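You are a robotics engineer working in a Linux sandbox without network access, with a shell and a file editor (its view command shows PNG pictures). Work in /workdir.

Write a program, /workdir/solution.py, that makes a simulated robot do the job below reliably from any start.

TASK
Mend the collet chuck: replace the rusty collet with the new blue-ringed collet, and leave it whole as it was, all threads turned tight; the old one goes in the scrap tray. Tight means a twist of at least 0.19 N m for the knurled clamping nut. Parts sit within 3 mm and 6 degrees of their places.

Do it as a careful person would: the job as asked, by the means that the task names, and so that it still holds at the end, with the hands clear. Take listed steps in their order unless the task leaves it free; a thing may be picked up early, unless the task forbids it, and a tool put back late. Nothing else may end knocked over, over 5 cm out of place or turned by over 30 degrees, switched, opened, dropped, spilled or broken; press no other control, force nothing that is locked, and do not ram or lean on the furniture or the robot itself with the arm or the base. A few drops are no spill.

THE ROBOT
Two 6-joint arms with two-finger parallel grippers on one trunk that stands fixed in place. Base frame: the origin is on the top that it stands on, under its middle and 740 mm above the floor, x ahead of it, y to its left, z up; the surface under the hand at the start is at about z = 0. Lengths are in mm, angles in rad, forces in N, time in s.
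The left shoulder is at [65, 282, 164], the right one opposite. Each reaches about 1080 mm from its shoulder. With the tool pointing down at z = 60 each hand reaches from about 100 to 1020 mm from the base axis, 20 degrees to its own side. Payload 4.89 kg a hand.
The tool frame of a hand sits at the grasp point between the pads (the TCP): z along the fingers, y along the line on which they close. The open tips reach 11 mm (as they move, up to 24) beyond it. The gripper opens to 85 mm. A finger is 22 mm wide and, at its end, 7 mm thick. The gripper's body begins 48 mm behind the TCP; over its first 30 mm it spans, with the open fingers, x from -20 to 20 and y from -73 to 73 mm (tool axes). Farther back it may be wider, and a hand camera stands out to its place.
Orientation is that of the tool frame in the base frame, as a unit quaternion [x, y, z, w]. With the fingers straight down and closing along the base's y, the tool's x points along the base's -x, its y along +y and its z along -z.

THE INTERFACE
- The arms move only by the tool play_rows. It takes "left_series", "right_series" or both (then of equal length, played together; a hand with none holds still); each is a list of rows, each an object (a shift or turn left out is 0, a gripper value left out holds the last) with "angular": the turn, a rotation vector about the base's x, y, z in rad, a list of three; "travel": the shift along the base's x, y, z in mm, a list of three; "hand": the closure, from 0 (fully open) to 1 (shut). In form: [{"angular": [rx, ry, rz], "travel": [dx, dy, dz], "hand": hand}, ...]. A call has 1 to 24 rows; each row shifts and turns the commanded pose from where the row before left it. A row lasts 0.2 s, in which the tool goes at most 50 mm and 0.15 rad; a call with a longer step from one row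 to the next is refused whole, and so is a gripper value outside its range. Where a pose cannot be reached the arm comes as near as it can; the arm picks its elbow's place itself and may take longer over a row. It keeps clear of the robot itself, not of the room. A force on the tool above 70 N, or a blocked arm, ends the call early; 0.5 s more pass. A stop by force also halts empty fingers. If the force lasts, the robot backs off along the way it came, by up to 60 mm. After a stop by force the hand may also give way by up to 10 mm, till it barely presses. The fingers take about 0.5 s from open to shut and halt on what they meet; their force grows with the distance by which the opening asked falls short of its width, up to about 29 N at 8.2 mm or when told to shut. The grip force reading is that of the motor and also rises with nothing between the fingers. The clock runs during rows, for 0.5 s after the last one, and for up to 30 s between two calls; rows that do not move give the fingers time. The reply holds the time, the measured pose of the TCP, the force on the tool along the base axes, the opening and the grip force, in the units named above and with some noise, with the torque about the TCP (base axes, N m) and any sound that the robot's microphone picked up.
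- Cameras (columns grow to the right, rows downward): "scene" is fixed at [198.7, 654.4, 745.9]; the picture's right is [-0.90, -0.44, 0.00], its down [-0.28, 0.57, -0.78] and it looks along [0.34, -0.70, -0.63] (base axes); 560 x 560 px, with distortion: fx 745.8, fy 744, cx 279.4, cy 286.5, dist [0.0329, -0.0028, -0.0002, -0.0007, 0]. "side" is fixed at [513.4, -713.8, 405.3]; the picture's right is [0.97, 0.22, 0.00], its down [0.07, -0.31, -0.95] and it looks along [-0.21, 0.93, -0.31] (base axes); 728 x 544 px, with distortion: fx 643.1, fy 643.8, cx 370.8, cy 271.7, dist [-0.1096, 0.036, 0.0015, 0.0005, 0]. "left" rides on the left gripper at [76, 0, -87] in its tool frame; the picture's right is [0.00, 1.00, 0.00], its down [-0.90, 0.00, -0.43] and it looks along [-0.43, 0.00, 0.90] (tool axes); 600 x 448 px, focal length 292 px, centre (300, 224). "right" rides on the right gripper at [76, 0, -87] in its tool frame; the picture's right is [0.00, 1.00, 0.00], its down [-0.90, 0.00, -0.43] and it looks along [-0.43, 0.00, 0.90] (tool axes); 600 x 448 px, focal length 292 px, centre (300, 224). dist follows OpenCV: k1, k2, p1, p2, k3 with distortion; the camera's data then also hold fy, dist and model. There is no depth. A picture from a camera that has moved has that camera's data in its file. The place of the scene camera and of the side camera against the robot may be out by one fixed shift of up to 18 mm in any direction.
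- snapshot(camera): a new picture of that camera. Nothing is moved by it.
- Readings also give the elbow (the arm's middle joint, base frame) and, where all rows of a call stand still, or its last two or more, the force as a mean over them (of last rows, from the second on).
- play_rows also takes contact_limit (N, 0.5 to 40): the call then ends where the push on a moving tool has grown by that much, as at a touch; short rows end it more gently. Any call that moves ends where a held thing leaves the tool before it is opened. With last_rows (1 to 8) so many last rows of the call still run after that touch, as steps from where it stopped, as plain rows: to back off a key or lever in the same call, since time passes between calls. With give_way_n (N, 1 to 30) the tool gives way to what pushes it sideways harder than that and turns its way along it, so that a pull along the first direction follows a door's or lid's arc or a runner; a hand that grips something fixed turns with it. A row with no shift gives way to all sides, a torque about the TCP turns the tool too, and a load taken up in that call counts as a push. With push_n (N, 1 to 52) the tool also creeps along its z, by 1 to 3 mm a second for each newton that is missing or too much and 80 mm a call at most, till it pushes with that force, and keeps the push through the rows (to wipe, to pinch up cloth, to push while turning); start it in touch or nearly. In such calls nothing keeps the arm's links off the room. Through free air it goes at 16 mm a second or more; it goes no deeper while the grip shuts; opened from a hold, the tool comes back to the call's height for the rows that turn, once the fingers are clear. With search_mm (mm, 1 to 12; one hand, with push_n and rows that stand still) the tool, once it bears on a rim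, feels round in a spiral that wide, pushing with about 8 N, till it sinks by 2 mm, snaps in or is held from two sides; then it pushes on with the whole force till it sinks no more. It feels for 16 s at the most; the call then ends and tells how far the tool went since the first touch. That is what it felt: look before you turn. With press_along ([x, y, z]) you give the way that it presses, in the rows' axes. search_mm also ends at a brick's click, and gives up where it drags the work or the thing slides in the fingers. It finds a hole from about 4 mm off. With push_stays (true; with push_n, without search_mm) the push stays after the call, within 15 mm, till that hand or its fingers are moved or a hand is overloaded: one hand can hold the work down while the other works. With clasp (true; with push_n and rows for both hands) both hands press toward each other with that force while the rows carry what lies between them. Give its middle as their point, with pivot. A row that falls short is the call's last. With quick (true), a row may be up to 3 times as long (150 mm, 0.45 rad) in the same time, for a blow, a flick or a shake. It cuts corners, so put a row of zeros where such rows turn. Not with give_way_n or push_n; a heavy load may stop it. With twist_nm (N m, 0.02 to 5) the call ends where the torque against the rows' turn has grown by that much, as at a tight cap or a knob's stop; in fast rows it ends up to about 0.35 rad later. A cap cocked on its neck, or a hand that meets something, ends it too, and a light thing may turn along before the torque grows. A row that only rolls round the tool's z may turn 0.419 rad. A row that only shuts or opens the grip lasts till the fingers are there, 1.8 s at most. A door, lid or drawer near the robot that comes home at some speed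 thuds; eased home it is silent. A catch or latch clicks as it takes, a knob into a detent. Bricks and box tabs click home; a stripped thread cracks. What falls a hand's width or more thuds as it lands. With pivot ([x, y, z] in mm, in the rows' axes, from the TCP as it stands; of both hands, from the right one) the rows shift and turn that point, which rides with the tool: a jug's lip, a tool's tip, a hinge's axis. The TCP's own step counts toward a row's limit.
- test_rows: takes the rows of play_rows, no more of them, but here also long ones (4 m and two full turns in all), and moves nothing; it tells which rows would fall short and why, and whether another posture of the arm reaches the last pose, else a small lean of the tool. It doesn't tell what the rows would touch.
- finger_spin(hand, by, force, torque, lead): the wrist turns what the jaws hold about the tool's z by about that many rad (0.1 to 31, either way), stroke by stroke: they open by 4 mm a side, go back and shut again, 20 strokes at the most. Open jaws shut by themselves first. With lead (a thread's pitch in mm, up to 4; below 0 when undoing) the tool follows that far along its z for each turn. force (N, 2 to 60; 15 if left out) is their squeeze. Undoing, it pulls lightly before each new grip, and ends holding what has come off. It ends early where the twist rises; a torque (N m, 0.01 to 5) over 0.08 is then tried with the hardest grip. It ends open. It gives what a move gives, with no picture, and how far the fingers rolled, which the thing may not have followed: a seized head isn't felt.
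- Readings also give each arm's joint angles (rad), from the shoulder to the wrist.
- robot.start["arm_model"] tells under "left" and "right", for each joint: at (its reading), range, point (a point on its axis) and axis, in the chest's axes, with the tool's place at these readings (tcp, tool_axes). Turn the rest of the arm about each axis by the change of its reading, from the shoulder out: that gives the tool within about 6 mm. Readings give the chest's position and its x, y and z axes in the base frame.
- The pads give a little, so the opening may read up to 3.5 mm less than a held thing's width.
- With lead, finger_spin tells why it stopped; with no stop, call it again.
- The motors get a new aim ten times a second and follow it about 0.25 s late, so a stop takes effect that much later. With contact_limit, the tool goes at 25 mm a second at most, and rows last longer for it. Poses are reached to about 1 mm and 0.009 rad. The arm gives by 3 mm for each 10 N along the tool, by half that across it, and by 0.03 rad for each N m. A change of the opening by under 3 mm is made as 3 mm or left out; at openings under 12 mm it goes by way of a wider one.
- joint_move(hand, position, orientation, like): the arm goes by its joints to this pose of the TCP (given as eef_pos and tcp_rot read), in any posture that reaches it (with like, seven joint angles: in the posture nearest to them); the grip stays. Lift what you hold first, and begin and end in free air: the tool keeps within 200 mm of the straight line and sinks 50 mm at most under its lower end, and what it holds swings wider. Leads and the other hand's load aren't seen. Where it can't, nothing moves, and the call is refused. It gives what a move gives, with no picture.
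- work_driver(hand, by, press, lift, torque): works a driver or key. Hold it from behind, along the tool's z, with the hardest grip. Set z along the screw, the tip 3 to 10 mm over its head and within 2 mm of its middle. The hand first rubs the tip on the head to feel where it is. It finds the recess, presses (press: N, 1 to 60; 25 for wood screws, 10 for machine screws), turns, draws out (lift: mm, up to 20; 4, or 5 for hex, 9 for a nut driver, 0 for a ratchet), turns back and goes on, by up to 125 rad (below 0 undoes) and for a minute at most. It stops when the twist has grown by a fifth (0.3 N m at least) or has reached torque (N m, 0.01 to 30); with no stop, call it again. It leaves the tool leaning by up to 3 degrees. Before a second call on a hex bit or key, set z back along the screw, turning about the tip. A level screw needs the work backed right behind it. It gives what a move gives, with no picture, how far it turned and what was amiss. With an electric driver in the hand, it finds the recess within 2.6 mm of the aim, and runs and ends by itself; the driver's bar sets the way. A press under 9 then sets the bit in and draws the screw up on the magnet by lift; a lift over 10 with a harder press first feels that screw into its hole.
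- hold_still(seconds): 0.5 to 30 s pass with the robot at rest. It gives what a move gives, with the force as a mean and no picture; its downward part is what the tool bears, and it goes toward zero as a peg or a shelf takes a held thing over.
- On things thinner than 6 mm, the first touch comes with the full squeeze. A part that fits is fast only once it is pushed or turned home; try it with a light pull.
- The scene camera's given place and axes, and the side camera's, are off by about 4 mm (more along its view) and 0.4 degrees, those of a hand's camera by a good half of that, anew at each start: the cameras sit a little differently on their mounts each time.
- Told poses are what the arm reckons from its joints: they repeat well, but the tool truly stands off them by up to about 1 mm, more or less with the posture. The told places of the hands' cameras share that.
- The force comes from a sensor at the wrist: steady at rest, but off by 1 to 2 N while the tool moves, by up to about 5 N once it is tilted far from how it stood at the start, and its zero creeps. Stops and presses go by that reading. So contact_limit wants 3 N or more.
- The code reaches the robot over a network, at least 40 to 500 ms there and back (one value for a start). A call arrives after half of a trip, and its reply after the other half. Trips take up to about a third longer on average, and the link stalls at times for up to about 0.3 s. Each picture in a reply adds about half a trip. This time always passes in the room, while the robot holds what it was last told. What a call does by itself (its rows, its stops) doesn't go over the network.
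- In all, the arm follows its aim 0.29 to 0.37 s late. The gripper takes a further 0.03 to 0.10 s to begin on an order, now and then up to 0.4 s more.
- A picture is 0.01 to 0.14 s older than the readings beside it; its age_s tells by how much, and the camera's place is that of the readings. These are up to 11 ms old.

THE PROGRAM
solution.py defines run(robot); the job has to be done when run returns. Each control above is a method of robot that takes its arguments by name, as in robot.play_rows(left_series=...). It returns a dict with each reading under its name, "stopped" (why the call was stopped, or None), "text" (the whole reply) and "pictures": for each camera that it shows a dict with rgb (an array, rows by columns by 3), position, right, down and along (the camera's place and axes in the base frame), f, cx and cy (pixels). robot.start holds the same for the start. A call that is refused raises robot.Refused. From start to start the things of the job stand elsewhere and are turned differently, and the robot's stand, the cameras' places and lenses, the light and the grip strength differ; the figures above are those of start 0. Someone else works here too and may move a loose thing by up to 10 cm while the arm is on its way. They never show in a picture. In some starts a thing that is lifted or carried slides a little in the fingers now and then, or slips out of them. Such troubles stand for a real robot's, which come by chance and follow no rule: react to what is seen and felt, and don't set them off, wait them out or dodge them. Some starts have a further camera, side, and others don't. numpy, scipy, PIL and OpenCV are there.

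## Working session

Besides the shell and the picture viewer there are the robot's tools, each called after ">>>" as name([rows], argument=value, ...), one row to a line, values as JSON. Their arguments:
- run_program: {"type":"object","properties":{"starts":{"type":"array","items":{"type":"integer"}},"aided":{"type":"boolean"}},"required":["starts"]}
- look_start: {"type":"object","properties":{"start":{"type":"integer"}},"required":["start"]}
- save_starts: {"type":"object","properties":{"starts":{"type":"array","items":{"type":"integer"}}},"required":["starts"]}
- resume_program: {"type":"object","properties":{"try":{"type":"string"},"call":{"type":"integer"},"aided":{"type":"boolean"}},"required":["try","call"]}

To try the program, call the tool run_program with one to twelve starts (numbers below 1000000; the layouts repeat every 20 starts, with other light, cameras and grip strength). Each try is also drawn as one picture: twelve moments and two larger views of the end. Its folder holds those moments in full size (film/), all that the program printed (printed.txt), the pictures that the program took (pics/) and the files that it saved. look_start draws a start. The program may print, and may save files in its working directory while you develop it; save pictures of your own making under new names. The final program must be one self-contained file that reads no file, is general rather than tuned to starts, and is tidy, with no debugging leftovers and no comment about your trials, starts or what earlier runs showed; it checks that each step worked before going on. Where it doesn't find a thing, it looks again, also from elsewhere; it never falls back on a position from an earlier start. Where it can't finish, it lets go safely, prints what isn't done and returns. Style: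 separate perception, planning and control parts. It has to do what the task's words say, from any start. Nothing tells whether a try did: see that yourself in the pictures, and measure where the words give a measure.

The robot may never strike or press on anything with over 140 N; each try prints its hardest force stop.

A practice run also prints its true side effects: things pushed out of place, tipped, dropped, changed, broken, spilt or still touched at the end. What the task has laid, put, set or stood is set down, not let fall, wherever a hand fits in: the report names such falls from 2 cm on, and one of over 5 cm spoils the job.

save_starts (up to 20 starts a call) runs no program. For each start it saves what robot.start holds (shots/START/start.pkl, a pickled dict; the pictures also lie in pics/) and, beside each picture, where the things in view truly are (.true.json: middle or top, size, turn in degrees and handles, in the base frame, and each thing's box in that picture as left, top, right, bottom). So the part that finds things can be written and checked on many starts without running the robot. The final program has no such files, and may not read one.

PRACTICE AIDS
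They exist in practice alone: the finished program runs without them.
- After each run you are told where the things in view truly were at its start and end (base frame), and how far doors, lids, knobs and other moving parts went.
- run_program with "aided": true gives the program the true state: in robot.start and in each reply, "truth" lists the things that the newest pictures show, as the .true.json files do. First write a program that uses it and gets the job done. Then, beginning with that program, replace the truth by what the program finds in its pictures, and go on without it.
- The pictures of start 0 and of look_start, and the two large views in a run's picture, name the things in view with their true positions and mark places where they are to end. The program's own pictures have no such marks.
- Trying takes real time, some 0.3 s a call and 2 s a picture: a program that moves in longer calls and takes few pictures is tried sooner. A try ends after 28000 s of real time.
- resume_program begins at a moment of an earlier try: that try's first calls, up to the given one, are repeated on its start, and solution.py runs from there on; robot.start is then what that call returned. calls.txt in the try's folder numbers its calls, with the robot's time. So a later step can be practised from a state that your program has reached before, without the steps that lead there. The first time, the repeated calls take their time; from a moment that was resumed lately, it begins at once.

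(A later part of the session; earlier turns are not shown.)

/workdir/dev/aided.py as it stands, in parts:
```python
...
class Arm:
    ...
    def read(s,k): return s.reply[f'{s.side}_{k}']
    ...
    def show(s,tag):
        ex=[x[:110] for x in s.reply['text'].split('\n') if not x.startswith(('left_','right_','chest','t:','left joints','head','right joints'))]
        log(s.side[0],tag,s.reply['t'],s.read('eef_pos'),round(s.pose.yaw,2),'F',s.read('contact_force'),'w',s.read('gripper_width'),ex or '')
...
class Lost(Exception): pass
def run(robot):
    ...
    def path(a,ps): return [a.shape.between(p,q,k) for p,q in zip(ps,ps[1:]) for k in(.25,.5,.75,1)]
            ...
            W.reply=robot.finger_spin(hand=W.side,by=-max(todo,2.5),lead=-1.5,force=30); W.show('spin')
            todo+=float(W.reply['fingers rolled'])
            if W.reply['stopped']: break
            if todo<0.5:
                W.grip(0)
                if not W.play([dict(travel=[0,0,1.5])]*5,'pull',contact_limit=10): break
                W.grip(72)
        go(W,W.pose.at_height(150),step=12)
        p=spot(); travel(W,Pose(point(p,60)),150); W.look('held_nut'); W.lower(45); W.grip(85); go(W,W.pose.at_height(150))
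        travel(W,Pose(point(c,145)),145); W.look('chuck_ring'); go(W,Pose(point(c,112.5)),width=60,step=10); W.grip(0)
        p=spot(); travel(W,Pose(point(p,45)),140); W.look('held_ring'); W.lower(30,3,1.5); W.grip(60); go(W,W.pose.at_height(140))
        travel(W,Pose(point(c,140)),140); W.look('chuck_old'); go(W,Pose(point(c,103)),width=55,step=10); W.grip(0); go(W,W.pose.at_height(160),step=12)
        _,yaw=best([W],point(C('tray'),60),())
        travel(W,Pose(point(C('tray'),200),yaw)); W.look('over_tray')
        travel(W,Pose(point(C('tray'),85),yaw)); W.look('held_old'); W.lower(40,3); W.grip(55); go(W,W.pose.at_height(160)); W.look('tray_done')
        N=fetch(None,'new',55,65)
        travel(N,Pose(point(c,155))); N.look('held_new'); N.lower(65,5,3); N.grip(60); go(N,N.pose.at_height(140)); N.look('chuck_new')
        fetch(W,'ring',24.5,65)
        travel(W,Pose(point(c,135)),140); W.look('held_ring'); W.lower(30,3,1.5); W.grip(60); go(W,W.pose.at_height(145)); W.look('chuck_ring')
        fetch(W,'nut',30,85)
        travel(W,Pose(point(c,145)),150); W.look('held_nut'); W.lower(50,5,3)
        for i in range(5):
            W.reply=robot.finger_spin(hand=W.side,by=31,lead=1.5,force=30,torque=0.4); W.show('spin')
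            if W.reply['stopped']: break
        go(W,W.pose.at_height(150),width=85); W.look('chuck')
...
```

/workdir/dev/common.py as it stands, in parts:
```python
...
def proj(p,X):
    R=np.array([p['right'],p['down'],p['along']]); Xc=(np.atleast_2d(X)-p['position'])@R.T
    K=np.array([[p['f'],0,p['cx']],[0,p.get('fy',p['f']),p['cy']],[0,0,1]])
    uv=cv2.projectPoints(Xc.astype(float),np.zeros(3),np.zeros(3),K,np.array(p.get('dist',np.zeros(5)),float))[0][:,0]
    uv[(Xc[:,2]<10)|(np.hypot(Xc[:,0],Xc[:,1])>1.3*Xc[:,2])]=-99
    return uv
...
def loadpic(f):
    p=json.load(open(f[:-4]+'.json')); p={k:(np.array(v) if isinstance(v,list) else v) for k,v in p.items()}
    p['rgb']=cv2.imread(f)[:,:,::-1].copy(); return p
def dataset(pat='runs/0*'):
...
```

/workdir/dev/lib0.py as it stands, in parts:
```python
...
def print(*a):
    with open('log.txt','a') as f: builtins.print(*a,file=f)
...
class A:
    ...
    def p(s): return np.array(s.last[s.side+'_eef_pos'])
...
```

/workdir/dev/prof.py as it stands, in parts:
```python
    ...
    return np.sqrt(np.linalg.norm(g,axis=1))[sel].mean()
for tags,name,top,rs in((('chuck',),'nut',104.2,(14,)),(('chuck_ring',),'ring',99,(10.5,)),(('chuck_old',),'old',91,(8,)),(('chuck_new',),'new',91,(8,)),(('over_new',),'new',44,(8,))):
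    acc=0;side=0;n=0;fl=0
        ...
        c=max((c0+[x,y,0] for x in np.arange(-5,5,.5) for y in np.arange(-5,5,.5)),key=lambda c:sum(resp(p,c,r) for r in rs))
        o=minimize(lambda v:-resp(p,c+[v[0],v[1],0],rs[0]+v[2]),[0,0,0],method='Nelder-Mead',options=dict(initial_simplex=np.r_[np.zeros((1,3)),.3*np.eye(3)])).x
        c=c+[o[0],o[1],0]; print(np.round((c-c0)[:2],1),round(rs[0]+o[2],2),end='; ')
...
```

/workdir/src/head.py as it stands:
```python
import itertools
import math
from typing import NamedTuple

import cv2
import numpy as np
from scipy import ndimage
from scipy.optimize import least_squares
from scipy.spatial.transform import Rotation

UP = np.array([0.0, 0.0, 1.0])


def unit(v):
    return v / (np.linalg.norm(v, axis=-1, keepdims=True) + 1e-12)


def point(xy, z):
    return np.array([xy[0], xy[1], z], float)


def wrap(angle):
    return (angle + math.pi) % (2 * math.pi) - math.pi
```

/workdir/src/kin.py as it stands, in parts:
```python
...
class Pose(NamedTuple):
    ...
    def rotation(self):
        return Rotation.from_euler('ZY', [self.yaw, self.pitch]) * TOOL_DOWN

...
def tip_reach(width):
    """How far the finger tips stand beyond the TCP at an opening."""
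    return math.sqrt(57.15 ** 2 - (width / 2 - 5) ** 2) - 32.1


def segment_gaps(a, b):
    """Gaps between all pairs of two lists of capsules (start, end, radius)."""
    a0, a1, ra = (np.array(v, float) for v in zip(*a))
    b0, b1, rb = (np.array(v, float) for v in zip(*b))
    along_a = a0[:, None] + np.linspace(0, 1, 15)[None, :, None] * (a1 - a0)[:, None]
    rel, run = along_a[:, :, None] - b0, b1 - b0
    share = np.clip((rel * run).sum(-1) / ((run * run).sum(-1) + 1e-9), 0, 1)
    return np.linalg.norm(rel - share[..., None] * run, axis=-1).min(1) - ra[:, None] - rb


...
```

View /workdir/dev/a.jpg

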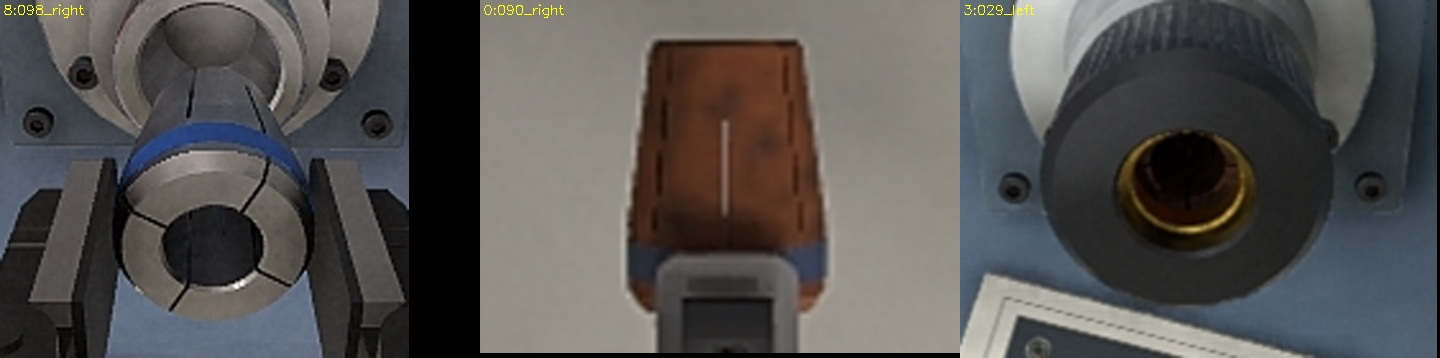

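```bash
cd /workdir; cat > src/parts.py <<'E'
# ======================================================================
# The parts
# ======================================================================

class Part(NamedTuple):
    """A turned part: its profile as (radius, height over its middle), and each face's colour."""
    name: str
    profile: tuple
    colours: tuple
    marking: str = ''
    bite: float = 0.0

    @property
    def radius(self):
        return max(r for r, _ in self.profile)

    @property
    def half(self):
        return self.profile[-1][1]


class Place(NamedTuple):
    """Where a part's middle is, which way its top points, and how well its edges fit there."""
    at: np.ndarray
    axis: np.ndarray = UP
    fit: float = 0.0

    @property
    def tilt(self):
        return math.acos(np.clip(self.axis[2], -1, 1))


COLLET = ((7.75, -22), (12.5, -22), (16.5, 9.5), (16.5, 16), (16.5, 19.5), (14.6, 22), (7.75, 22))
NEW = Part('new collet', COLLET, ('steel', None, 'blue', None, None, 'steel'), 'blue', 12.0)
OLD = Part('rusty collet', COLLET, ('rust', 'rust', None, None, 'rust', 'rust'), 'rust', 12.0)
RING = Part('thrust ring', ((10.75, -4.7), (20.5, -4.7), (20.5, 4.0), (10.75, 4.7)),
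            ('brass', None, 'brass'), 'brass', 8.2)
NUT = Part('nut', ((22, -19), (29, -18), (29, 15.5), (25.8, 19), (13.5, 19)),
           ('black',) * 4, 'black', 28.0)
FLANGE = Part('flange', ((50, -10), (50, 0), (32, 0)), (None, 'steel'))

E
cat > src/see.py <<'E'
# ======================================================================
# Perception
# ======================================================================

class View:
    """One picture of a hand camera. mount is the camera's shift and turn off its told place."""

    def __init__(self, picture, mount, hand_boxes):
        self.rgb = np.ascontiguousarray(picture['rgb'], np.uint8)
        self.focal = picture['f']
        self.centre = np.array([picture['cx'], picture['cy']]) - 0.5
        self.told_eye = np.array(picture['position'], float)
        self.told_axes = np.array([picture[k] for k in ('right', 'down', 'along')], float)
        self.remount(mount)
        self.open = ~self.covered_by(hand_boxes, 12)

    def remount(self, mount):
        self.eye = self.told_eye + mount[:3] @ self.told_axes
        self.axes = Rotation.from_rotvec(mount[3:]).as_matrix() @ self.told_axes

    def project(self, points):
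        local = (points - self.eye) @ self.axes.T
        return local[..., :2] / np.maximum(local[..., 2:], 2.0) * self.focal + self.centre

    def on_level(self, pixels, z):
        """The points at height z that these pixels show."""
        rays = ((pixels - self.centre) / self.focal) @ self.axes[:2] + self.axes[2]
        return self.eye + rays * (z - self.eye[2]) / np.minimum(rays[..., 2:], -0.05)

    def sample(self, image, points):
        """What an image of this view holds at points in the room; zero outside of it."""
        pixels = self.project(points).astype(np.float32)
        values = cv2.remap(np.asarray(image, np.float32), pixels.reshape(-1, *pixels.shape[-2:]),
                           None, cv2.INTER_LINEAR)
        return values.reshape(points.shape[:-1] + image.shape[2:])

    def covered_by(self, solids, margin):
        """The pixels that convex solids, each given by its corners, take up."""
        mask = np.zeros(self.rgb.shape[:2], np.uint8)
        for corners in solids:
            hull = cv2.convexHull(np.clip(self.project(corners), -9000, 9000).astype(np.int32))
            cv2.fillConvexPoly(mask, hull, 1)
            cv2.polylines(mask, [hull], True, 1, 2 * margin + 1)
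        return mask > 0

    @cached_property
    def edges(self):
        """Edge strength against its surroundings, as a vector at twice the edge's angle."""
        image = cv2.GaussianBlur(np.log(self.rgb.astype(np.float32) + 25), (0, 0), 0.9)
        gy, gx = np.gradient(image, axis=(0, 1))
        xx, yy, xy = (gx * gx).sum(2), (gy * gy).sum(2), (gx * gy).sum(2)
        strength = np.sqrt(xx + yy) + 1e-6
        scale = strength * (cv2.GaussianBlur(cv2.dilate(strength, np.ones((5, 5))), (0, 0), 2) + 0.03)
        return np.dstack([xx - yy, 2 * xy]) / scale[..., None]

    @cached_property
    def colours(self):
        """A mask for each colour name, judged against the bench top."""
        image = cv2.GaussianBlur(self.rgb.astype(np.float32), (0, 0), 0.8)
        hue, sat, val = cv2.split(cv2.cvtColor(image, cv2.COLOR_RGB2HSV))
        bluish = (abs(hue - 212) < 25) & (sat > 0.2) & self.open
        if bluish.sum() < 2000:
            bluish = self.open
        bench_hue, bench_sat, bench_val = (np.median(c[bluish]) for c in (hue, sat, val))
        warm = (hue + 180) % 360 - 180
        return {
            'bench': ((abs(hue - bench_hue) < 14) & (sat > 0.62 * bench_sat)
                      & (sat < bench_sat + 0.2) & (val > 0.36 * bench_val)),
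            'blue': (abs(hue - bench_hue - 8) < 16) & (sat > bench_sat + 0.13) & (val > 0.25 * bench_val),
            'red': (abs(warm + 1) < 13) & (sat > 0.42) & (val > 30),
            'rust': (abs(warm - 21) < 12) & (sat > 0.33) & (val > 20),
            'brass': (abs(warm - 47) < 15) & (sat > 0.4) & (val > 0.3 * bench_val),
            'black': ((sat < 0.3) & (val < 0.7 * bench_val)) | (val < 0.4 * bench_val),
            'steel': (sat < 0.62 * bench_sat) & (val > 0.45 * bench_val),
        }


def spokes(place, eye, angles):
    """Unit vectors across a part's axis, at angles from the side that faces the eye."""
    side = unit(np.cross(place.axis, eye - place.at) + 1e-6)
    angles = np.asarray(angles)[:, None]
    return np.cos(angles) * np.cross(side, place.axis) + np.sin(angles) * side


def faces(part, place, eye, out):
    """For each face of a part: its two rims along the spokes, and where the eye sees it."""
    for (r0, z0), (r1, z1) in zip(part.profile, part.profile[1:]):
        first, second = (place.at + r * out + z * place.axis for r, z in ((r0, z0), (r1, z1)))
        normals = unit((z1 - z0) * out - (r1 - r0) * place.axis)
        yield first, second, (normals * unit(eye - first)).sum(1)


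def solid(part, place):
    """Points whose hull is the part."""
    out = spokes(place, place.at + 1.0, ROUND[::3])
    return np.vstack([place.at + r * out + z * place.axis for r, z in part.profile])


def outline(part, place, eye):
    """Points on the edges of a part that the eye sees, with their directions."""
    out = spokes(place, eye, ROUND)
    around = np.cross(place.axis, out)
    facing = [f for _, _, f in faces(part, place, eye, out)]
    points, directions = [], []
    for i, (r, z) in enumerate(part.profile):
        seen = np.max(facing[max(i - 1, 0):i + 1], axis=0) > 0.05
        points.append(place.at + r * out[seen] + z * place.axis)
        directions.append(around[seen])
    height = (eye - place.at) @ place.axis
    distance = np.linalg.norm(np.cross(eye - place.at, place.axis)) + 1e-6
    for (r0, z0), (r1, z1) in zip(part.profile, part.profile[1:]):
        if z1 - z0 < 4:
            continue
        cosine = (r0 + (r1 - r0) * (height - z0) / (z1 - z0)) / distance
        if abs(cosine) < 0.9:
            count = int((z1 - z0) / 2 * distance / math.hypot(distance, height)) + 1
            for spoke in spokes(place, eye, [math.acos(cosine), -math.acos(cosine)]):
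                run = (r1 - r0) * spoke + (z1 - z0) * place.axis
                shares = (np.arange(count)[:, None] + 0.5) / count
                points.append(place.at + r0 * spoke + z0 * place.axis + shares * run)
                directions.append(np.tile(unit(run), (count, 1)))
    return np.vstack(points), np.vstack(directions)


def edge_fit(view, part, place, shifts=np.zeros((1, 3))):
    """How well the picture's edges follow the part's outline, for each shift of it."""
    points, directions = outline(part, place, view.eye)
    dx, dy = unit(view.project(points + 0.1 * directions) - view.project(points)).T
    wanted = np.stack([dy * dy - dx * dx, -2 * dx * dy], axis=1)
    return (view.sample(view.edges, points + shifts[:, None]) * wanted).sum(2).mean(1)


def colour_fit(view, part, place):
    """The share of the part's worst matching colour that the picture shows where it should."""
    hits = {}
    out = spokes(place, view.eye, ROUND)
    for colour, (first, second, facing) in zip(part.colours, faces(part, place, view.eye, out)):
        seen = facing > 0.15
        if colour and seen.any():
            middles = (first + second)[seen] / 2
            hits.setdefault(colour, []).extend(view.sample(view.colours[colour], middles))
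    return min((np.mean(h) for h in hits.values()), default=0.0)


def scan(view, part, place, span, step, plane=LEVEL):
    """The best of a part's places on a grid in a plane."""
    steps = np.arange(-span, span + step / 2, step)
    shifts = np.stack(np.meshgrid(steps, steps), -1).reshape(-1, 2) @ plane
    fits = edge_fit(view, part, place, shifts)
    return Place(place.at + shifts[fits.argmax()], place.axis, fits.max())


def refine(views, part, place, shifts=LEVEL, turns=()):
    """The nearest best place of a part that may shift along and turn about these directions."""
    shifts, turns = np.reshape(shifts, (-1, 3)), np.reshape(turns, (-1, 3))
    count = len(shifts) + len(turns)

    def placed(v):
        axis = Rotation.from_rotvec(0.05 * v[len(shifts):] @ turns).apply(place.axis)
        return Place(place.at + v[:len(shifts)] @ shifts + 0.7 * part.half * (place.axis - axis), axis)

    best = minimize(lambda v: -np.mean([edge_fit(view, part, placed(v)) for view in views]),
                    np.zeros(count), method='Nelder-Mead',
                    options={'initial_simplex': 0.6 * np.eye(count + 1, count, -1),
                             'xatol': 0.03, 'fatol': 1e-3, 'maxfev': 70 * count})
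    return placed(best.x)._replace(fit=-best.fun)


E
python3 - <<'E'
s=open('src/head.py').read()
s=s.replace("from typing","from functools import cached_property\nfrom typing").replace("import least_squares","import least_squares, minimize")
s=s.replace("UP = np.array([0.0, 0.0, 1.0])\n","UP = np.array([0.0, 0.0, 1.0])\nLEVEL = np.eye(3)[:2]\nROUND = np.linspace(0, 2 * math.pi, 48, endpoint=False)\n")
open('src/head.py','w').write(s)
s=open('src/kin.py').read()
s=s.replace('def segment_gaps','''def hand_boxes(at, rotation, width):
    """The corners of convex solids that hold the fingers and the gripper's body."""
    tip, gap = tip_reach(width), width / 2
    knuckle = min(gap + 30, 73)
    pad = [(gap, tip), (gap + 8, tip), (gap, tip - 38), (gap + 14, tip - 22), (gap + 20, tip - 45)]
    link = [(gap + 2, tip - 38), (knuckle, tip - 48), (73, -48), (8, -52)]
    body = [(0, -48), (40, -48), (40, -60), (0, -60)]
    return [at + rotation.apply([(x, side * y, z) for y, z in shape for x in (-depth, depth)])
            for shape, depth in ((pad, 12), (link, 19), (body, 30)) for side in (-1, 1)]


def segment_gaps''',1)
open('src/kin.py','w').write(s)
E
cat >> dev/common.py <<'E'
def mkview(m,mount=np.zeros(6)):
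    import k
    return k.View(loadpic(m['file']),mount,k.hand_boxes(m['at'],k.Rotation.from_quat(m['quat']),m['w']))
def draw(v,items,crop=None,sc=3):
    import k
    im=cv2.resize(v.rgb[:,:,::-1],None,fx=sc,fy=sc,interpolation=cv2.INTER_CUBIC)
    for part,pl in items:
        for u in v.project(k.outline(part,pl,v.eye)[0]): cv2.circle(im,tuple(np.round((u+.5)*sc-.5).astype(int).tolist()),1,(255,0,255),-1)
    if crop:
        c=np.round(v.project(items[0][1].at)*sc).astype(int); im=cv2.copyMakeBorder(im,crop,crop,crop,crop,0)[max(0,c[1]):,max(0,c[0]):][:2*crop,:2*crop]
        im=cv2.copyMakeBorder(im,0,2*crop-im.shape[0],0,2*crop-im.shape[1],0)
    return im
E
cat > dev/shape.py <<'E'
import sys; sys.path.insert(0,'dev')
from common import *; from k import *
D=[m for m in dataset() if 'start4' not in m['run']]
ims=[]
for part,key,tags,fixed in((NUT,'nut',('over_nut','held_nut'),[(2,0),(4,1)]),(RING,'ring',('over_ring','held_ring','chuck_ring'),[(2,0),(3,1)]),(NEW,'new',('over_new','held_new','held0_new'),[(4,0),(6,1)])):
    M=[m for m in D if m['tag'] in tags][:24]; V=[mkview(m) for m in M]
    P=[refine([v],part,scan(v,part,Place(np.array(m['known'][key]['centre'])),7,.5),np.eye(3)) for v,m in zip(V,M)]
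    for it in range(3):
        for i in range(1,len(part.profile)):
            for j in (0,1):
                if (i,j) in fixed: continue
                def var(d):
                    a=np.array(part.profile,float); a[i,j]+=d; return part._replace(profile=tuple(map(tuple,a.round(2).tolist())))
                part=max((var(d) for d in(0,-.15,.15,-.4,.4,-1,1)),key=lambda q:np.mean([edge_fit(v,q,p) for v,p in zip(V,P)]))
        P=[refine([v],part,p,np.eye(3)) for v,p in zip(V,P)]
    print(part.profile,np.round([p.fit for p in P],2))
    ims+=[draw(V[i],[(part,P[i])],150,2) for i in(3,4)]
M=[m for m in D if m['tag']=='chuck'][:24]; acc=0
for m in M:
    v=mkview(m); p=refine([v],NUT,scan(v,NUT,Place(np.array(m['known']['nut']['centre'])),7,.5),np.eye(3))
    acc=acc+np.array([edge_fit(v,Part('',((r+.01,0),(r,0)),(None,)),Place(p.at-[0,0,85]),np.arange(10,34,.5)[:,None]*UP) for r in np.arange(44,56,.5)])
for i,j in sorted(np.argwhere(acc==ndimage.maximum_filter(acc,5)),key=lambda t:-acc[tuple(t)])[:3]: print(44+i*.5,10+j*.5,acc[i,j]/len(M))
a=[]
for m in (M[2],[m for m in D if m['tag']=='held_new'][0],[m for m in D if m['tag']=='held_nut'][0]):
    v=mkview(m); im=v.rgb[:,:,::-1].copy(); im[~v.open,1]//=2; im[~v.open,2]|=96; im[v.colours['bench']]//=2; a.append(im)
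cv2.imwrite('dev/a.jpg',np.vstack([np.hstack(ims),np.hstack(a)]))
E
cat src/head.py src/parts.py src/see.py src/kin.py > dev/k.py; python3 dev/shape.py
```

```text
((22.0, -19.0), (29.0, -17.6), (29.0, 16.2), (25.95, 19.3), (13.25, 19.0)) [0.64 0.67 0.53 0.57 0.67 0.58 0.61 0.63 0.56 0.65 0.66 0.56 0.61 0.69
 0.57 0.61 0.69 0.62 0.61 0.71 0.61 0.62 0.67 0.57]
((10.75, -4.7), (19.95, -4.45), (20.5, 3.7), (10.9, 4.7)) [0.78 0.7  0.83 0.59 0.73 0.81 0.71 0.85 0.6  0.72 0.8  0.75 0.78 0.77
 0.7  0.76 0.83 0.84 0.62 0.71 0.81 0.7  0.85 0.61]
((7.75, -22.0), (12.35, -21.75), (16.5, 9.9), (16.35, 18.4), (16.5, 18.9), (14.75, 22.7), (7.9, 22.0)) [0.61 0.6  0.58 0.65 0.63 0.58 0.61 0.6  0.58 0.65 0.6  0.52 0.65 0.65
 0.58 0.63 0.61 0.56 0.57 0.57 0.53]
51.0 28.0 0.5086881444554672
51.5 26.0 0.5038871318396391
55.5 14.5 0.21259105265683553
```

View /workdir/dev/a.jpg

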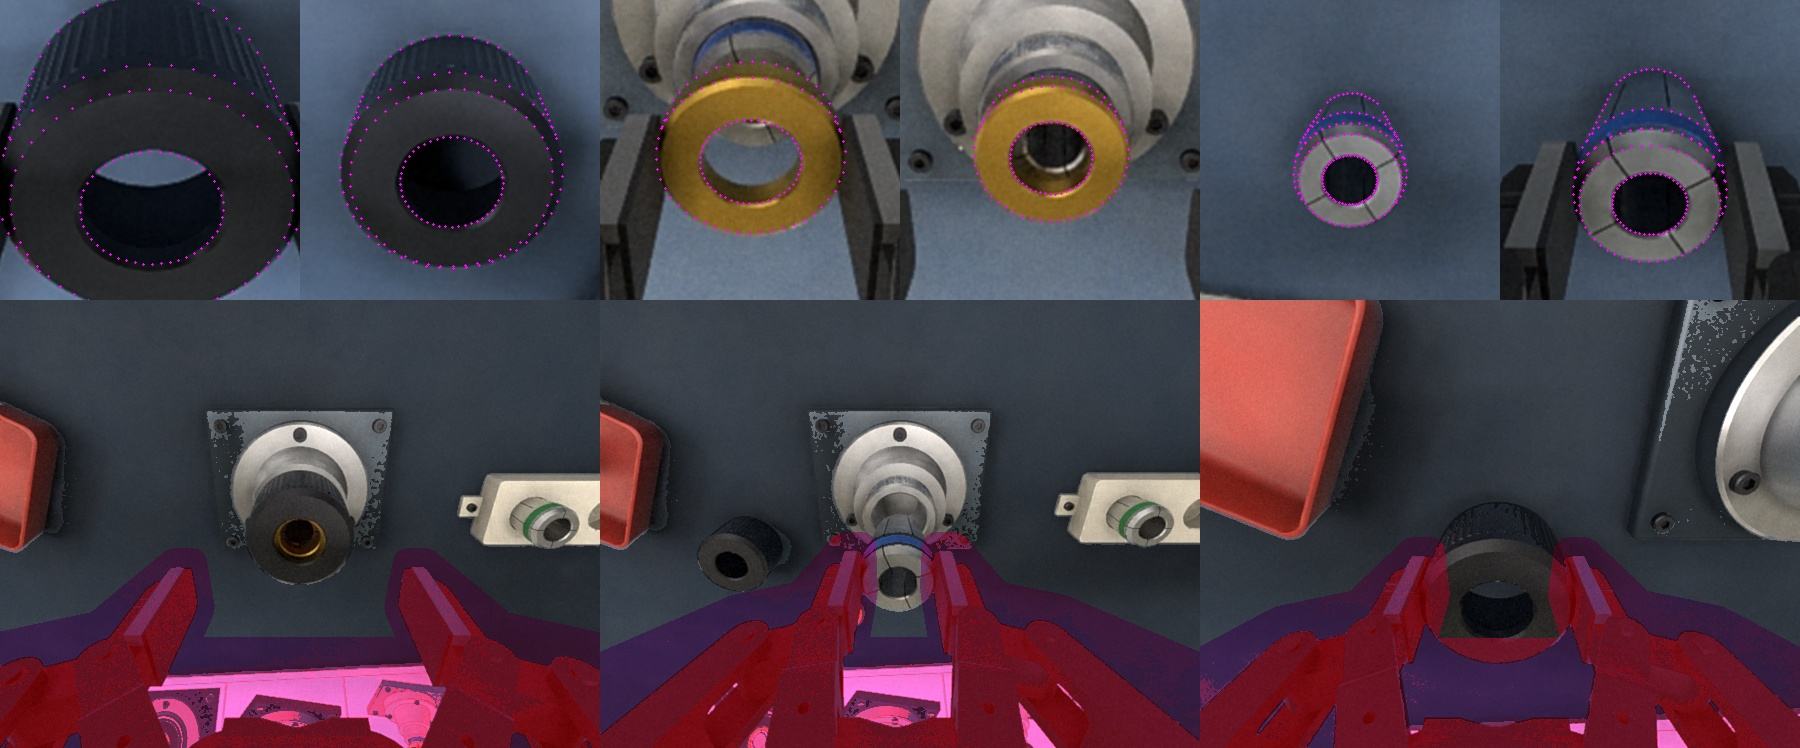

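```bash
cd /workdir; python3 - <<'E'
s=open('src/see.py').read()
s=s.replace("""        image = cv2.GaussianBlur(np.log(self.rgb.astype(np.float32) + 25), (0, 0), 0.9)
        gy, gx = np.gradient(image, axis=(0, 1))
""","""        image = cv2.GaussianBlur(self.rgb.astype(np.float32), (0, 0), 0.9)
        gy, gx = np.gradient(image, axis=(0, 1)) / (cv2.GaussianBlur(image, (0, 0), 5) + 25)
""")
open('src/see.py','w').write(s)
s=open('src/kin.py').read()
s=s.replace("((pad, 12), (link, 19), (body, 30))","((pad, 12), (link, 16), (body, 18))")
open('src/kin.py','w').write(s)
E
cat src/head.py src/parts.py src/see.py src/kin.py > dev/k.py; python3 dev/shape.py | grep -v "^ 0" | cut -c1-130
cat > src/find.py <<'E'
def hot_spots(view, mask, z, radius, count):
    """Points at height z round which a mask is dense, those that stand alone first."""
    grid = level_grid(z)
    seen = view.sample(mask & view.open, grid)
    inner = ndimage.gaussian_filter(seen, 0.55 * radius / CELL)
    alone = inner - 0.7 * ndimage.gaussian_filter(seen, 1.4 * radius / CELL)
    peaks = (alone == ndimage.maximum_filter(alone, int(1.5 * radius / CELL))) & (inner > 0.025)
    return list(grid[peaks][np.argsort(-alone[peaks])[:count]])


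def level_grid(z):
    xs, ys = (np.arange(low, high, CELL) for low, high in BENCH)
    return np.stack(np.broadcast_arrays(xs[:, None], ys, float(z)), -1)


def convincing(view, part, place):
    return place.fit > part.fit and colour_fit(view, part, place) > 0.45


def find_chuck(view):
    """The place of the nut on the chuck: black, over a steel flange, with brass in its bore."""
    best, best_fit = None, 0.65
    for seed in hot_spots(view, view.colours['black'], SEAT[NUT], NUT.radius, 12):
        nut = scan(view, NUT, Place(seed), 30, 1.0)
        flange = scan(view, FLANGE, Place(point(nut.at, SEAT[FLANGE])), 2, 0.5)
        if (nut.fit + flange.fit > best_fit and flange.fit > 0.22
                and colour_fit(view, NUT, nut) > 0.3 and colour_fit(view, FLANGE, flange) > 0.2):
            best, best_fit = nut, nut.fit + flange.fit
    return best


def calibrate(views, chuck):
    """A camera's mount error and the chuck's axis, from views of the shut chuck from all round."""
    marks = []
    for view in views:
        nut = refine([view], NUT, scan(view, NUT, Place(point(chuck, SEAT[NUT])), 16, 0.5), np.eye(3))
        if not convincing(view, NUT, nut):
            continue
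        below = Place(nut.at + (SEAT[FLANGE] - SEAT[NUT]) * UP)
        flange = refine([view], FLANGE, scan(view, FLANGE, below, 2.5, 0.5))
        marks.append((view, view.project(np.array([nut.at, flange.at])),
                      np.linalg.norm(nut.at - view.eye)))
    if len(marks) < len(views) - 1:
        return None

    def misses(v):
        axis = np.array([point(v[6:8], SEAT[NUT]), point(v[6:8], SEAT[FLANGE] + v[8])])
        errors = [v[:3] / 3.0, v[3:6] / 0.005, v[8:]]
        for view, pixels, distance in marks:
            view.remount(v[:6])
            errors.append(((view.project(axis) - pixels) / [[0.4], [0.8]]).ravel())
            errors.append([(np.linalg.norm(axis[0] - view.eye) - distance) / 1.2])
        return np.concatenate(errors)

    best = least_squares(misses, np.r_[np.zeros(6), chuck[:2], 0], loss='soft_l1', x_scale='jac')
    return (best.x[:6], best.x[6:8]) if np.sqrt(np.mean(best.fun ** 2)) < 2.5 else None


def find_at(view, part, at, span):
    """A part that stands upright within span of a point, or None."""
    place = refine([view], part, scan(view, part, Place(at), span, 0.5))
    return place if convincing(view, part, place) else None


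def resting_places(part, xy):
    """The ways a part can lie on the bench when it isn't upright."""
    yield Place(point(xy, part.half), -UP)
    if part.half > 0.5 * part.radius:
        (r0, z0), (r1, z1) = part.profile[1:3]
        slope = math.atan2(r1 - r0, z1 - z0)
        height = r0 * math.cos(slope) - z0 * math.sin(slope)
        for heading in ROUND[::2]:
            level = math.cos(slope) * np.array([math.cos(heading), math.sin(heading)])
            yield Place(point(xy, height), point(level, math.sin(slope)))


def find_loose(view, part, fallen=False):
    """The best match for a part on the bench, or None; only upright ones unless fallen."""
    colours = view.colours
    seeds = hot_spots(view, colours[part.marking], part.half, part.radius, 6)
    if part is NEW:
        seeds += hot_spots(view, ~colours['bench'], part.half, part.radius, 6)
    found = []
    for seed in seeds:
        guesses = [Place(seed)] + (list(resting_places(part, seed)) if fallen else [])
        places = [scan(view, part, guess, part.radius + 4, 1.0) for guess in guesses]
        for place in sorted(places, key=lambda p: -p.fit)[:4]:
            if place.fit > 0.6 * part.fit and colour_fit(view, part, place) > 0.25:
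                lying = abs(place.axis[2]) < 0.5
                found.append(refine([view], part, place, turns=[UP] if lying else ()))
    found = [p for p in found if convincing(view, part, p) and on_bench(view, part, p)]
    return max(found, key=lambda p: p.fit + 0.03 * p.axis[2], default=None)


def on_bench(view, part, place):
    """Whether bench top shows round a part, as it doesn't round a printed picture of it."""
    body = [solid(part, place)]
    border = view.covered_by(body, 12) & ~view.covered_by(body, 4) & view.open
    return border.any() and view.colours['bench'][border].mean() > 0.3


def find_held(view, part, expected, across):
    """A part between the fingers: it may have slid, and swung about their closing line."""
    plane = np.array([np.cross(across, expected.axis), expected.axis])
    places = [scan(view, part, Place(expected.at, Rotation.from_rotvec(swing * across).apply(expected.axis)),
                   12, 0.6, plane) for swing in np.linspace(-0.36, 0.36, 13)]
    best = max(places, key=lambda p: p.fit)
    best = max((scan(view, part, best._replace(at=best.at + side * across), 2, 0.4, plane)
                for side in np.linspace(-1.5, 1.5, 7)), key=lambda p: p.fit)
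    best = refine([view], part, best, np.eye(3), [across])
    return best if convincing(view, part, best) else None


def find_tray(view):
    """The middle of the red tray and whether all of it is in view, or None."""
    red = cv2.morphologyEx((view.colours['red'] & view.open).astype(np.uint8),
                           cv2.MORPH_OPEN, np.ones((3, 3)))
    shapes = cv2.findContours(red, cv2.RETR_EXTERNAL, cv2.CHAIN_APPROX_SIMPLE)[0]
    if not shapes:
        return None
    filled = cv2.fillConvexPoly(np.zeros_like(red), cv2.convexHull(max(shapes, key=cv2.contourArea)), 1)
    under = np.minimum(*(view.sample(filled, level_grid(z)) for z in (2, TRAY_SIZE[2]))) > 0.5
    if under.sum() * CELL ** 2 < 0.15 * TRAY_SIZE[0] * TRAY_SIZE[1]:
        return None
    middle, size, _ = cv2.minAreaRect(level_grid(0)[under][:, :2].astype(np.float32))
    whole = np.allclose(np.sort(size)[::-1] + CELL / 2, TRAY_SIZE[:2], atol=9)
    return np.array(middle), whole


E
python3 - <<'E'
s=open('src/parts.py').read()
s=s[:s.index('COLLET = ')].replace("    bite: float = 0.0\n","    fit: float = 0.0\n    bite: float = 0.0\n")+'''COLLET = ((8, -22), (12.5, -22), (16.5, 9.8), (16.5, 16.3), (16.5, 19.2), (14.6, 22), (8, 22))
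NEW = Part('new collet', COLLET, ('steel', None, 'blue', None, None, 'steel'), 'blue', 0.36, 12.0)
OLD = Part('rusty collet', COLLET, ('rust', 'rust', None, None, 'rust', 'rust'), 'rust', 0.33, 12.0)
RING = Part('thrust ring', ((11, -4.7), (20.1, -4.5), (20.5, 3.8), (11, 4.7)),
            ('brass', None, 'brass'), 'brass', 0.45, 8.2)
NUT = Part('nut', ((22, -19), (29, -17.7), (29, 16), (26, 19), (13.7, 19)),
           ('black',) * 4, 'black', 0.36, 28.0)
FLANGE = Part('flange', ((51, -3), (51, 0), (51 - 1e-3, 0)), (None, None))

SEAT = {FLANGE: 27.5, OLD: 69.0, NEW: 69.0, RING: 94.3, NUT: 85.0}
TRAY_SIZE = (140.0, 110.0, 30.0)
BENCH = ((-80.0, 720.0), (-640.0, 640.0))
CELL = 3.0


'''
s=s.replace("((51, -3), (51, 0), (51 - 1e-3, 0)), (None, None))","((52, -1.5), (51, 0), (33, 0)), (None, 'steel'))")
open('src/parts.py','w').write(s)
E
cat > dev/ev.py <<'E'
import sys,time; sys.path.insert(0,'dev')
from common import *; from k import *
np.set_printoptions(suppress=True,linewidth=200)
D=dataset(sys.argv[1] if len(sys.argv)>1 else 'runs/0*'); PART=dict(new=NEW,old=OLD,ring=RING,nut=NUT)
f=lambda a:'('+' '.join('%.1f'%x for x in a)+')'
for run in sorted({m['run'] for m in D}):
    M=[m for m in D if m['run']==run]; K={}
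    for m in M[::-1]: K.update(m['known'])
    c=np.array(K['nut']['centre']); o=[]
    for m in M[:4]:
        v=mkview(m); a=find_chuck(v); b=find_loose(v,NEW); t=find_tray(v)
        o.append(' '.join(['C%.0f'%np.linalg.norm(a.at-c) if a else 'c-'+'!'*('nut' in m['truth'] and 'box' in m['truth']['nut']),'N%.0f/%.2f'%(np.linalg.norm(b.at-K['new']['centre']),b.fit) if b else 'n-', 'T%.0f%s'%(np.linalg.norm(t[0]-K['tray']['centre'][:2]),'w'*t[1]) if t else 't-']))
    print(run,' | '.join(o))
    C=[m for m in M if m['tag']=='chuck'][:3]; r=calibrate([mkview(m) for m in C],c+[3,-4,0])
    if r is None: print('nocal'); continue
    mt=r[0]; o=['cal',f(mt[:3]),f(mt[3:]*1e3),f(r[1]-c[:2])]
    for m in M[7:]:
        if m['side']!=C[0]['side'] or 'start4' in run: continue
        a,_,n=m['tag'].partition('_')
        if n not in PART: continue
        v=mkview(m,mt); T=np.array(m['known'][n]['centre']); P=PART[n]
        p=find_at(v,P,point(c,SEAT[P]),4) if a=='chuck' else find_loose(v,P,True) if a=='over' else find_held(v,P,Place(T+[0,0,3]),Rotation.from_quat(m['quat']).as_matrix()[:,1])
        o.append(a[0]+n+(f(p.at-T)+'%.0f°'%np.degrees(p.tilt) if p else 'NONE'))
    print('   ',' '.join(o))
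E
cat src/head.py src/parts.py src/see.py src/find.py src/kin.py > dev/k.py; time python3 dev/ev.py
```

```text
((22.0, -19.0), (29.0, -17.55), (29.0, 16.2), (25.95, 19.3), (13.1, 19.0)) [0.63 0.66 0.51 0.55 0.65 0.57 0.59 0.62 0.55 0.63 0.66
((10.75, -4.7), (19.95, -4.45), (20.5, 3.85), (10.9, 4.7)) [0.77 0.69 0.82 0.58 0.72 0.81 0.69 0.83 0.59 0.72 0.8  0.75 0.77 0.75
((7.75, -22.0), (12.35, -21.45), (16.5, 10.05), (16.35, 18.4), (16.5, 18.65), (14.6, 22.55), (7.9, 22.0)) [0.6  0.59 0.58 0.64 0.6
50.5 29.5 0.5181681882956741
55.5 14.5 0.21253554864763702
55.5 31.0 0.15393924959987618
008_start1 C3 N3/0.55 T16 | C1 N2/0.45 T1w | C3 n- T15 | C1 n- T1w
    cal (0.9 1.0 -0.4) (-2.4 -0.1 0.2) (-0.8 0.7) hnut(-0.8 0.8 1.5)0° cring(-0.8 0.6 0.3)0° hring(0.5 0.5 -1.7)2° cold(-0.6 0.8 0.0)0° hold(10.5 -1.0 -6.6)16° onew(-0.8 0.2 0.0)0° hnewNONE hnewNONE cnew(-1.1 0.5 0.0)0° oring(-0.9 0.7 -0.3)0° hring(0.5 1.4 -2.1)2° hring(1.1 0.3 -2.5)2° cring(-0.9 0.5 0.3)0° onut(-1.0 1.3 0.0)0° hnut(-1.1 0.2 0.8)0° hnut(-1.3 0.4 1.1)1°
008_start4 c- N1/0.54 T8w | C9 n- T6w | c- n- T6w | C7 n- T5w
    cal (1.1 -0.3 0.5) (-2.1 -1.1 -0.2) (-0.7 -0.2)
008_start6 C7 N8/0.61 t- | C4 N4/0.79 T7w | C7 N8/0.59 t- | C4 n- T7w
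    cal (-1.2 4.6 -2.5) (-0.4 2.8 0.9) (-0.1 0.8) hnut(-3.3 0.7 4.3)3° cring(-0.4 0.9 0.3)0° hring(0.1 1.0 -0.1)0° cold(0.1 1.2 0.0)0° hold(-0.1 0.9 -0.7)1° oring(-0.2 1.1 -0.3)0° hring(0.4 0.7 -0.9)1° hring(0.2 0.7 -0.5)0° cring(0.0 0.7 0.3)0° onut(0.4 1.0 0.0)0° hnut(0.3 1.2 1.2)0° hnut(-0.1 0.6 1.0)0°
011_start10 c- N4/0.59 T5 | C3 n- T1w | c- N4/0.52 T5w | c- n- T2w
    cal (-0.4 2.8 -0.1) (-1.4 -0.5 -0.3) (0.2 -1.2) hnut(-0.5 -0.8 1.2)1° cring(-0.1 -1.1 0.3)0°
011_start13 C4 N4/0.63 t- | C3 N3/0.56 T4w | C3 n- T12 | C2 n- T5w
    cal (-1.9 -0.8 -0.6) (-0.9 1.6 0.4) (0.0 -0.0) hnut(0.2 -0.4 1.3)0° cring(-0.0 -0.0 0.3)0°
011_start16 C3 n- t- | C1 N2/0.56 T2w | C4 N3/0.69 T48 | C1 N2/0.61 T5w
    cal (0.3 0.6 1.7) (-1.0 -0.9 -0.3) (-1.0 0.2) hnut(-1.5 0.8 1.2)0° cring(-1.2 0.3 0.3)0°
011_start2 C2 N2/0.58 T4w | C2 N2/0.59 T2w | C2 n- T5 | C2 n- T2w
    cal (-1.1 -0.6 1.0) (-2.6 0.4 -0.1) (-0.2 -0.5) hnut(-0.5 0.1 0.6)0° cring(-0.6 -0.3 0.3)0° hring(-0.9 -0.7 0.7)1° cold(0.2 -0.6 0.0)0° hold(0.7 0.1 -1.0)0° oring(-0.5 -1.1 -0.3)0° oring(-0.7 -0.9 -0.3)0° oring(-0.7 -0.7 -0.3)0° hring(1.7 -0.8 -2.9)2° hring(-0.1 -0.7 -0.5)0° cring(-0.7 -0.8 0.3)0° onut(-0.5 0.0 0.0)0° hnut(-0.6 0.2 0.9)0° hnut(-0.6 -0.6 0.8)0°
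011_start3 C4 n- T7w | C2 n- T5w | C3 N2/0.57 T8w | C2 n- T3w
    cal (2.0 0.5 2.5) (-0.5 -1.0 -0.1) (0.6 0.2) hnut(-0.0 0.6 1.2)0° cring(0.0 0.0 0.3)0° hring(0.0 0.5 0.1)0° cold(0.7 0.3 0.0)0° hold(1.3 -0.2 -0.9)1° oring(0.0 0.3 -0.3)0° hring(0.3 0.5 -0.6)0° hring(1.1 0.1 -0.6)0° cring(-0.3 -0.0 0.3)0° onut(0.9 0.3 0.0)0° hnut(0.4 0.1 1.4)0° hnut(0.7 0.5 1.2)1°
011_start5 C5 n- T38 | C2 N2/0.56 T30 | c- N4/0.66 t- | c- N2/0.55 t-
    cal (-1.8 -2.3 -0.3) (-3.0 -0.2 -0.4) (0.8 0.1) hnut(0.2 0.6 0.8)1° cring(0.6 0.2 0.3)0° hring(1.5 -0.0 -0.2)0° cold(0.8 -0.1 0.0)0° hold(2.0 0.4 0.1)1° oring(0.1 0.5 -0.3)0° hring(0.6 -0.1 -0.6)0° hring(0.7 0.1 -0.8)0° cring(0.9 -0.4 0.3)0° onut(0.8 0.2 0.0)0° hnut(1.0 0.5 1.1)0° hnut(0.1 0.4 0.6)0°
011_start7 C5 n- T52 | C3 N7/0.48 T2w | C2 n- T22 | C3 N6/0.50 T2w
    cal (1.2 0.3 -5.3) (-0.5 -1.9 -0.5) (-0.6 -0.3) hnut(-1.2 -0.2 0.8)1° cring(-0.9 -0.5 0.3)0° hring(1.6 0.2 -2.3)3° cold(-0.4 -0.1 0.0)0° hold(0.4 0.5 -1.0)1° onew(-0.4 -0.2 0.0)0° hnew(0.4 0.2 -0.4)0° hnew(0.7 0.0 -0.3)1° cnew(-0.1 -0.7 0.0)0° oring(-1.1 -0.1 -0.3)0° hring(1.2 -0.1 -2.9)3° hring(1.7 0.3 -2.7)2° cring(-1.0 -0.2 0.3)0° onut(-0.4 -0.1 0.0)0° hnut(-1.3 -0.0 1.3)1° hnut(-0.6 -0.5 0.1)0°
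011_start8 c- n- t- | C2 N3/0.48 T2w | C3 N3/0.64 T47 | C3 N3/0.53 T4w
    cal (-1.4 0.9 3.7) (-1.1 -0.5 -0.6) (-0.5 -0.3) hnut(-1.0 -0.7 1.1)0° cring(-1.1 -0.1 0.3)0° hring(-0.2 -0.4 -0.8)0° cold(-0.4 -0.5 0.0)0° hold(-0.4 -0.3 -0.7)0° onew(-0.1 -0.2 0.0)0° hnewNONE hnew(0.2 0.3 -0.5)0° cnew(-1.3 0.0 0.0)0° oring(-0.8 -0.8 -0.3)0° hring(-0.1 -0.3 -1.1)0° hring(0.4 0.2 -1.0)1° cring(-1.3 0.2 0.3)0° onut(0.1 -0.1 0.0)0° hnut(-0.5 -0.4 0.9)0° hnut(-0.1 0.2 0.3)0°
real	1m57.695s
user	1m54.001s
sys	0m7.843s
```

```bash
cd /workdir; python3 - <<'E'
s=open('src/see.py').read()
s=s.replace("""    height = (eye - place.at) @ place.axis
""","""    height = (eye - place.at) @ place.axis
    if part.lip and height > part.half:
        bore, top = part.profile[-1][0], place.at + part.half * place.axis
        deep = top + bore * out - part.lip * place.axis
        through = deep + (eye - deep) * part.lip / (height - part.half + part.lip)
        seen = np.linalg.norm(through - top, axis=1) < bore - 1
        points.append(deep[seen])
        directions.append(around[seen])
""")
open('src/see.py','w').write(s)
s=open('src/parts.py').read()
s=s.replace("    bite: float = 0.0\n","    bite: float = 0.0\n    lip: float = 0.0\n").replace("0.45, 8.2)","0.45, 8.2, 8.0)").replace("0.36, 28.0)","0.36, 28.0, 4.5)").replace("(13.7, 19)","(13.3, 19)").replace("(29, 16), (26, 19)","(29, 16), (25.9, 19)")
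open('src/parts.py','w').write(s)
s=open('src/find.py').read()
a=s.index("    plane = np.array([np.cross(across"); b=s.index("    return best if convincing(view, part, best)")
s=s[:a]+"""    ray = unit(expected.at + part.half * expected.axis - view.eye)
    shifts = np.array([side * across + slide * np.cross(ray, across)
                       for side in np.arange(-1.5, 1.6, 0.5) for slide in np.arange(-10, 10.1, 0.5)])
    places = []
    for depth, swing in itertools.product(np.arange(-6, 13, 2), np.linspace(-0.4, 0.4, 9)):
        guess = Place(expected.at + depth * ray, Rotation.from_rotvec(swing * across).apply(expected.axis))
        fits = edge_fit(view, part, guess, shifts)
        places.append(Place(guess.at + shifts[fits.argmax()], guess.axis, fits.max()))
    freedom = [2 * ray, across / 2, np.cross(ray, across) / 2]
    best = max((refine([view], part, place, freedom, [across])
                for place in sorted(places, key=lambda p: -p.fit)[:4]), key=lambda p: p.fit)
"""+s[b:]
open('src/find.py','w').write(s)
E
cat src/head.py src/parts.py src/see.py src/find.py src/kin.py > dev/k.py; cat > dev/t.py <<'E'
import sys,time; sys.path.insert(0,'dev')
from common import *; from k import *
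D=dataset(); PART=dict(new=NEW,old=OLD,ring=RING,nut=NUT)
def g(run,tag,k=0): return [m for m in D if m['run'].endswith('start%d'%run) and m['tag']==tag][k]
ims=[]
for m in (g(4,'survey'),g(4,'survey2'),g(10,'survey'),g(10,'survey2'),g(8,'survey'),g(5,'survey2')):
    v=mkview(m); p=scan(v,NUT,Place(np.array(m['known']['nut']['centre'])),12,.5); fl=scan(v,FLANGE,Place(point(p.at,28)),2,.5)
    print(p.at,round(p.fit,2),round(fl.fit,2),colour_fit(v,NUT,p),colour_fit(v,FLANGE,fl),[int(np.linalg.norm(s-p.at)) for s in hot_spots(v, v.colours['black'], SEAT[NUT], NUT.radius, 12)])
    ims.append(draw(v,[(NUT,p),(FLANGE,fl)],150,2))
for r,t,k in ((1,'held_new',0),(1,'held_old',0),(1,'held_ring',1),(7,'held_ring',1),(6,'held_nut',0),(8,'held0_new',0)):
    m=g(r,t,k); c=np.array(g(r,'chuck')['known']['nut']['centre']); mt=calibrate([mkview(g(r,'chuck',i)) for i in range(3)],c)[0]
    v=mkview(m,mt); n=t.split('_')[1]; T=np.array(m['known'][n]['centre']); P=PART[n]
    import k as K; cv=K.convincing; K.convincing=lambda *a:True
    p=find_held(v,P,Place(T+[0,0,3]),Rotation.from_quat(m['quat']).as_matrix()[:,1]); K.convincing=cv
    print(t,(p.at-T).round(1),round(p.tilt,2),round(p.fit,2),colour_fit(v,P,p)); ims.append(draw(v,[(P,p)],150,2))
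cv2.imwrite('dev/a.jpg',np.vstack([np.hstack(ims[:6]),np.hstack(ims[6:])]))
E
python3 dev/t.py
```

```text
[219.   97.5  85. ] 0.53 0.49 0.27808276 0.8552246 [342, 243, 126, 32, 344, 237, 164, 542, 275, 277, 197, 275]
[220.  99.  85.] 0.6 0.59 0.18088786 1.0 [525, 239, 249, 197, 197, 273, 289, 233, 173, 186, 432, 601]
[267.5  98.5  85. ] 0.56 0.44 0.29952696 0.8958333 [358, 269, 174, 238, 174, 25, 319, 229, 313, 224, 238, 277]
[267.5  99.   85. ] 0.63 0.55 0.3060913 1.0 [217, 517, 238, 159, 167, 210, 230, 173, 227, 319, 422, 237]
[ 316.  -101.5   85. ] 0.61 0.52 0.5243202 0.82820636 [493, 554, 37, 175, 50, 264, 428, 47, 652, 277, 208, 321]
[174.5   0.5  85. ] 0.16 0.25 0.22253308 0.49066162 [421, 682, 365, 539, 368, 539, 362, 356, 33, 259, 296, 243]
held_new [ 0.   0.3 -0.9] 0.0 0.54 0.4283854
held_old [ 0.3  0.8 -0.4] 0.01 0.59 0.89711374
held_ring [ 3.2  0.4 -5.4] 0.11 0.6 1.0
held_ring [ 2.7  0.3 -3.9] 0.08 0.62 1.0
held_nut [-0.3  1.4  0.8] 0.0 0.54 0.96533203
held0_new [ 0.1 -0.4 -0.3] 0.0 0.55 0.31306967
```

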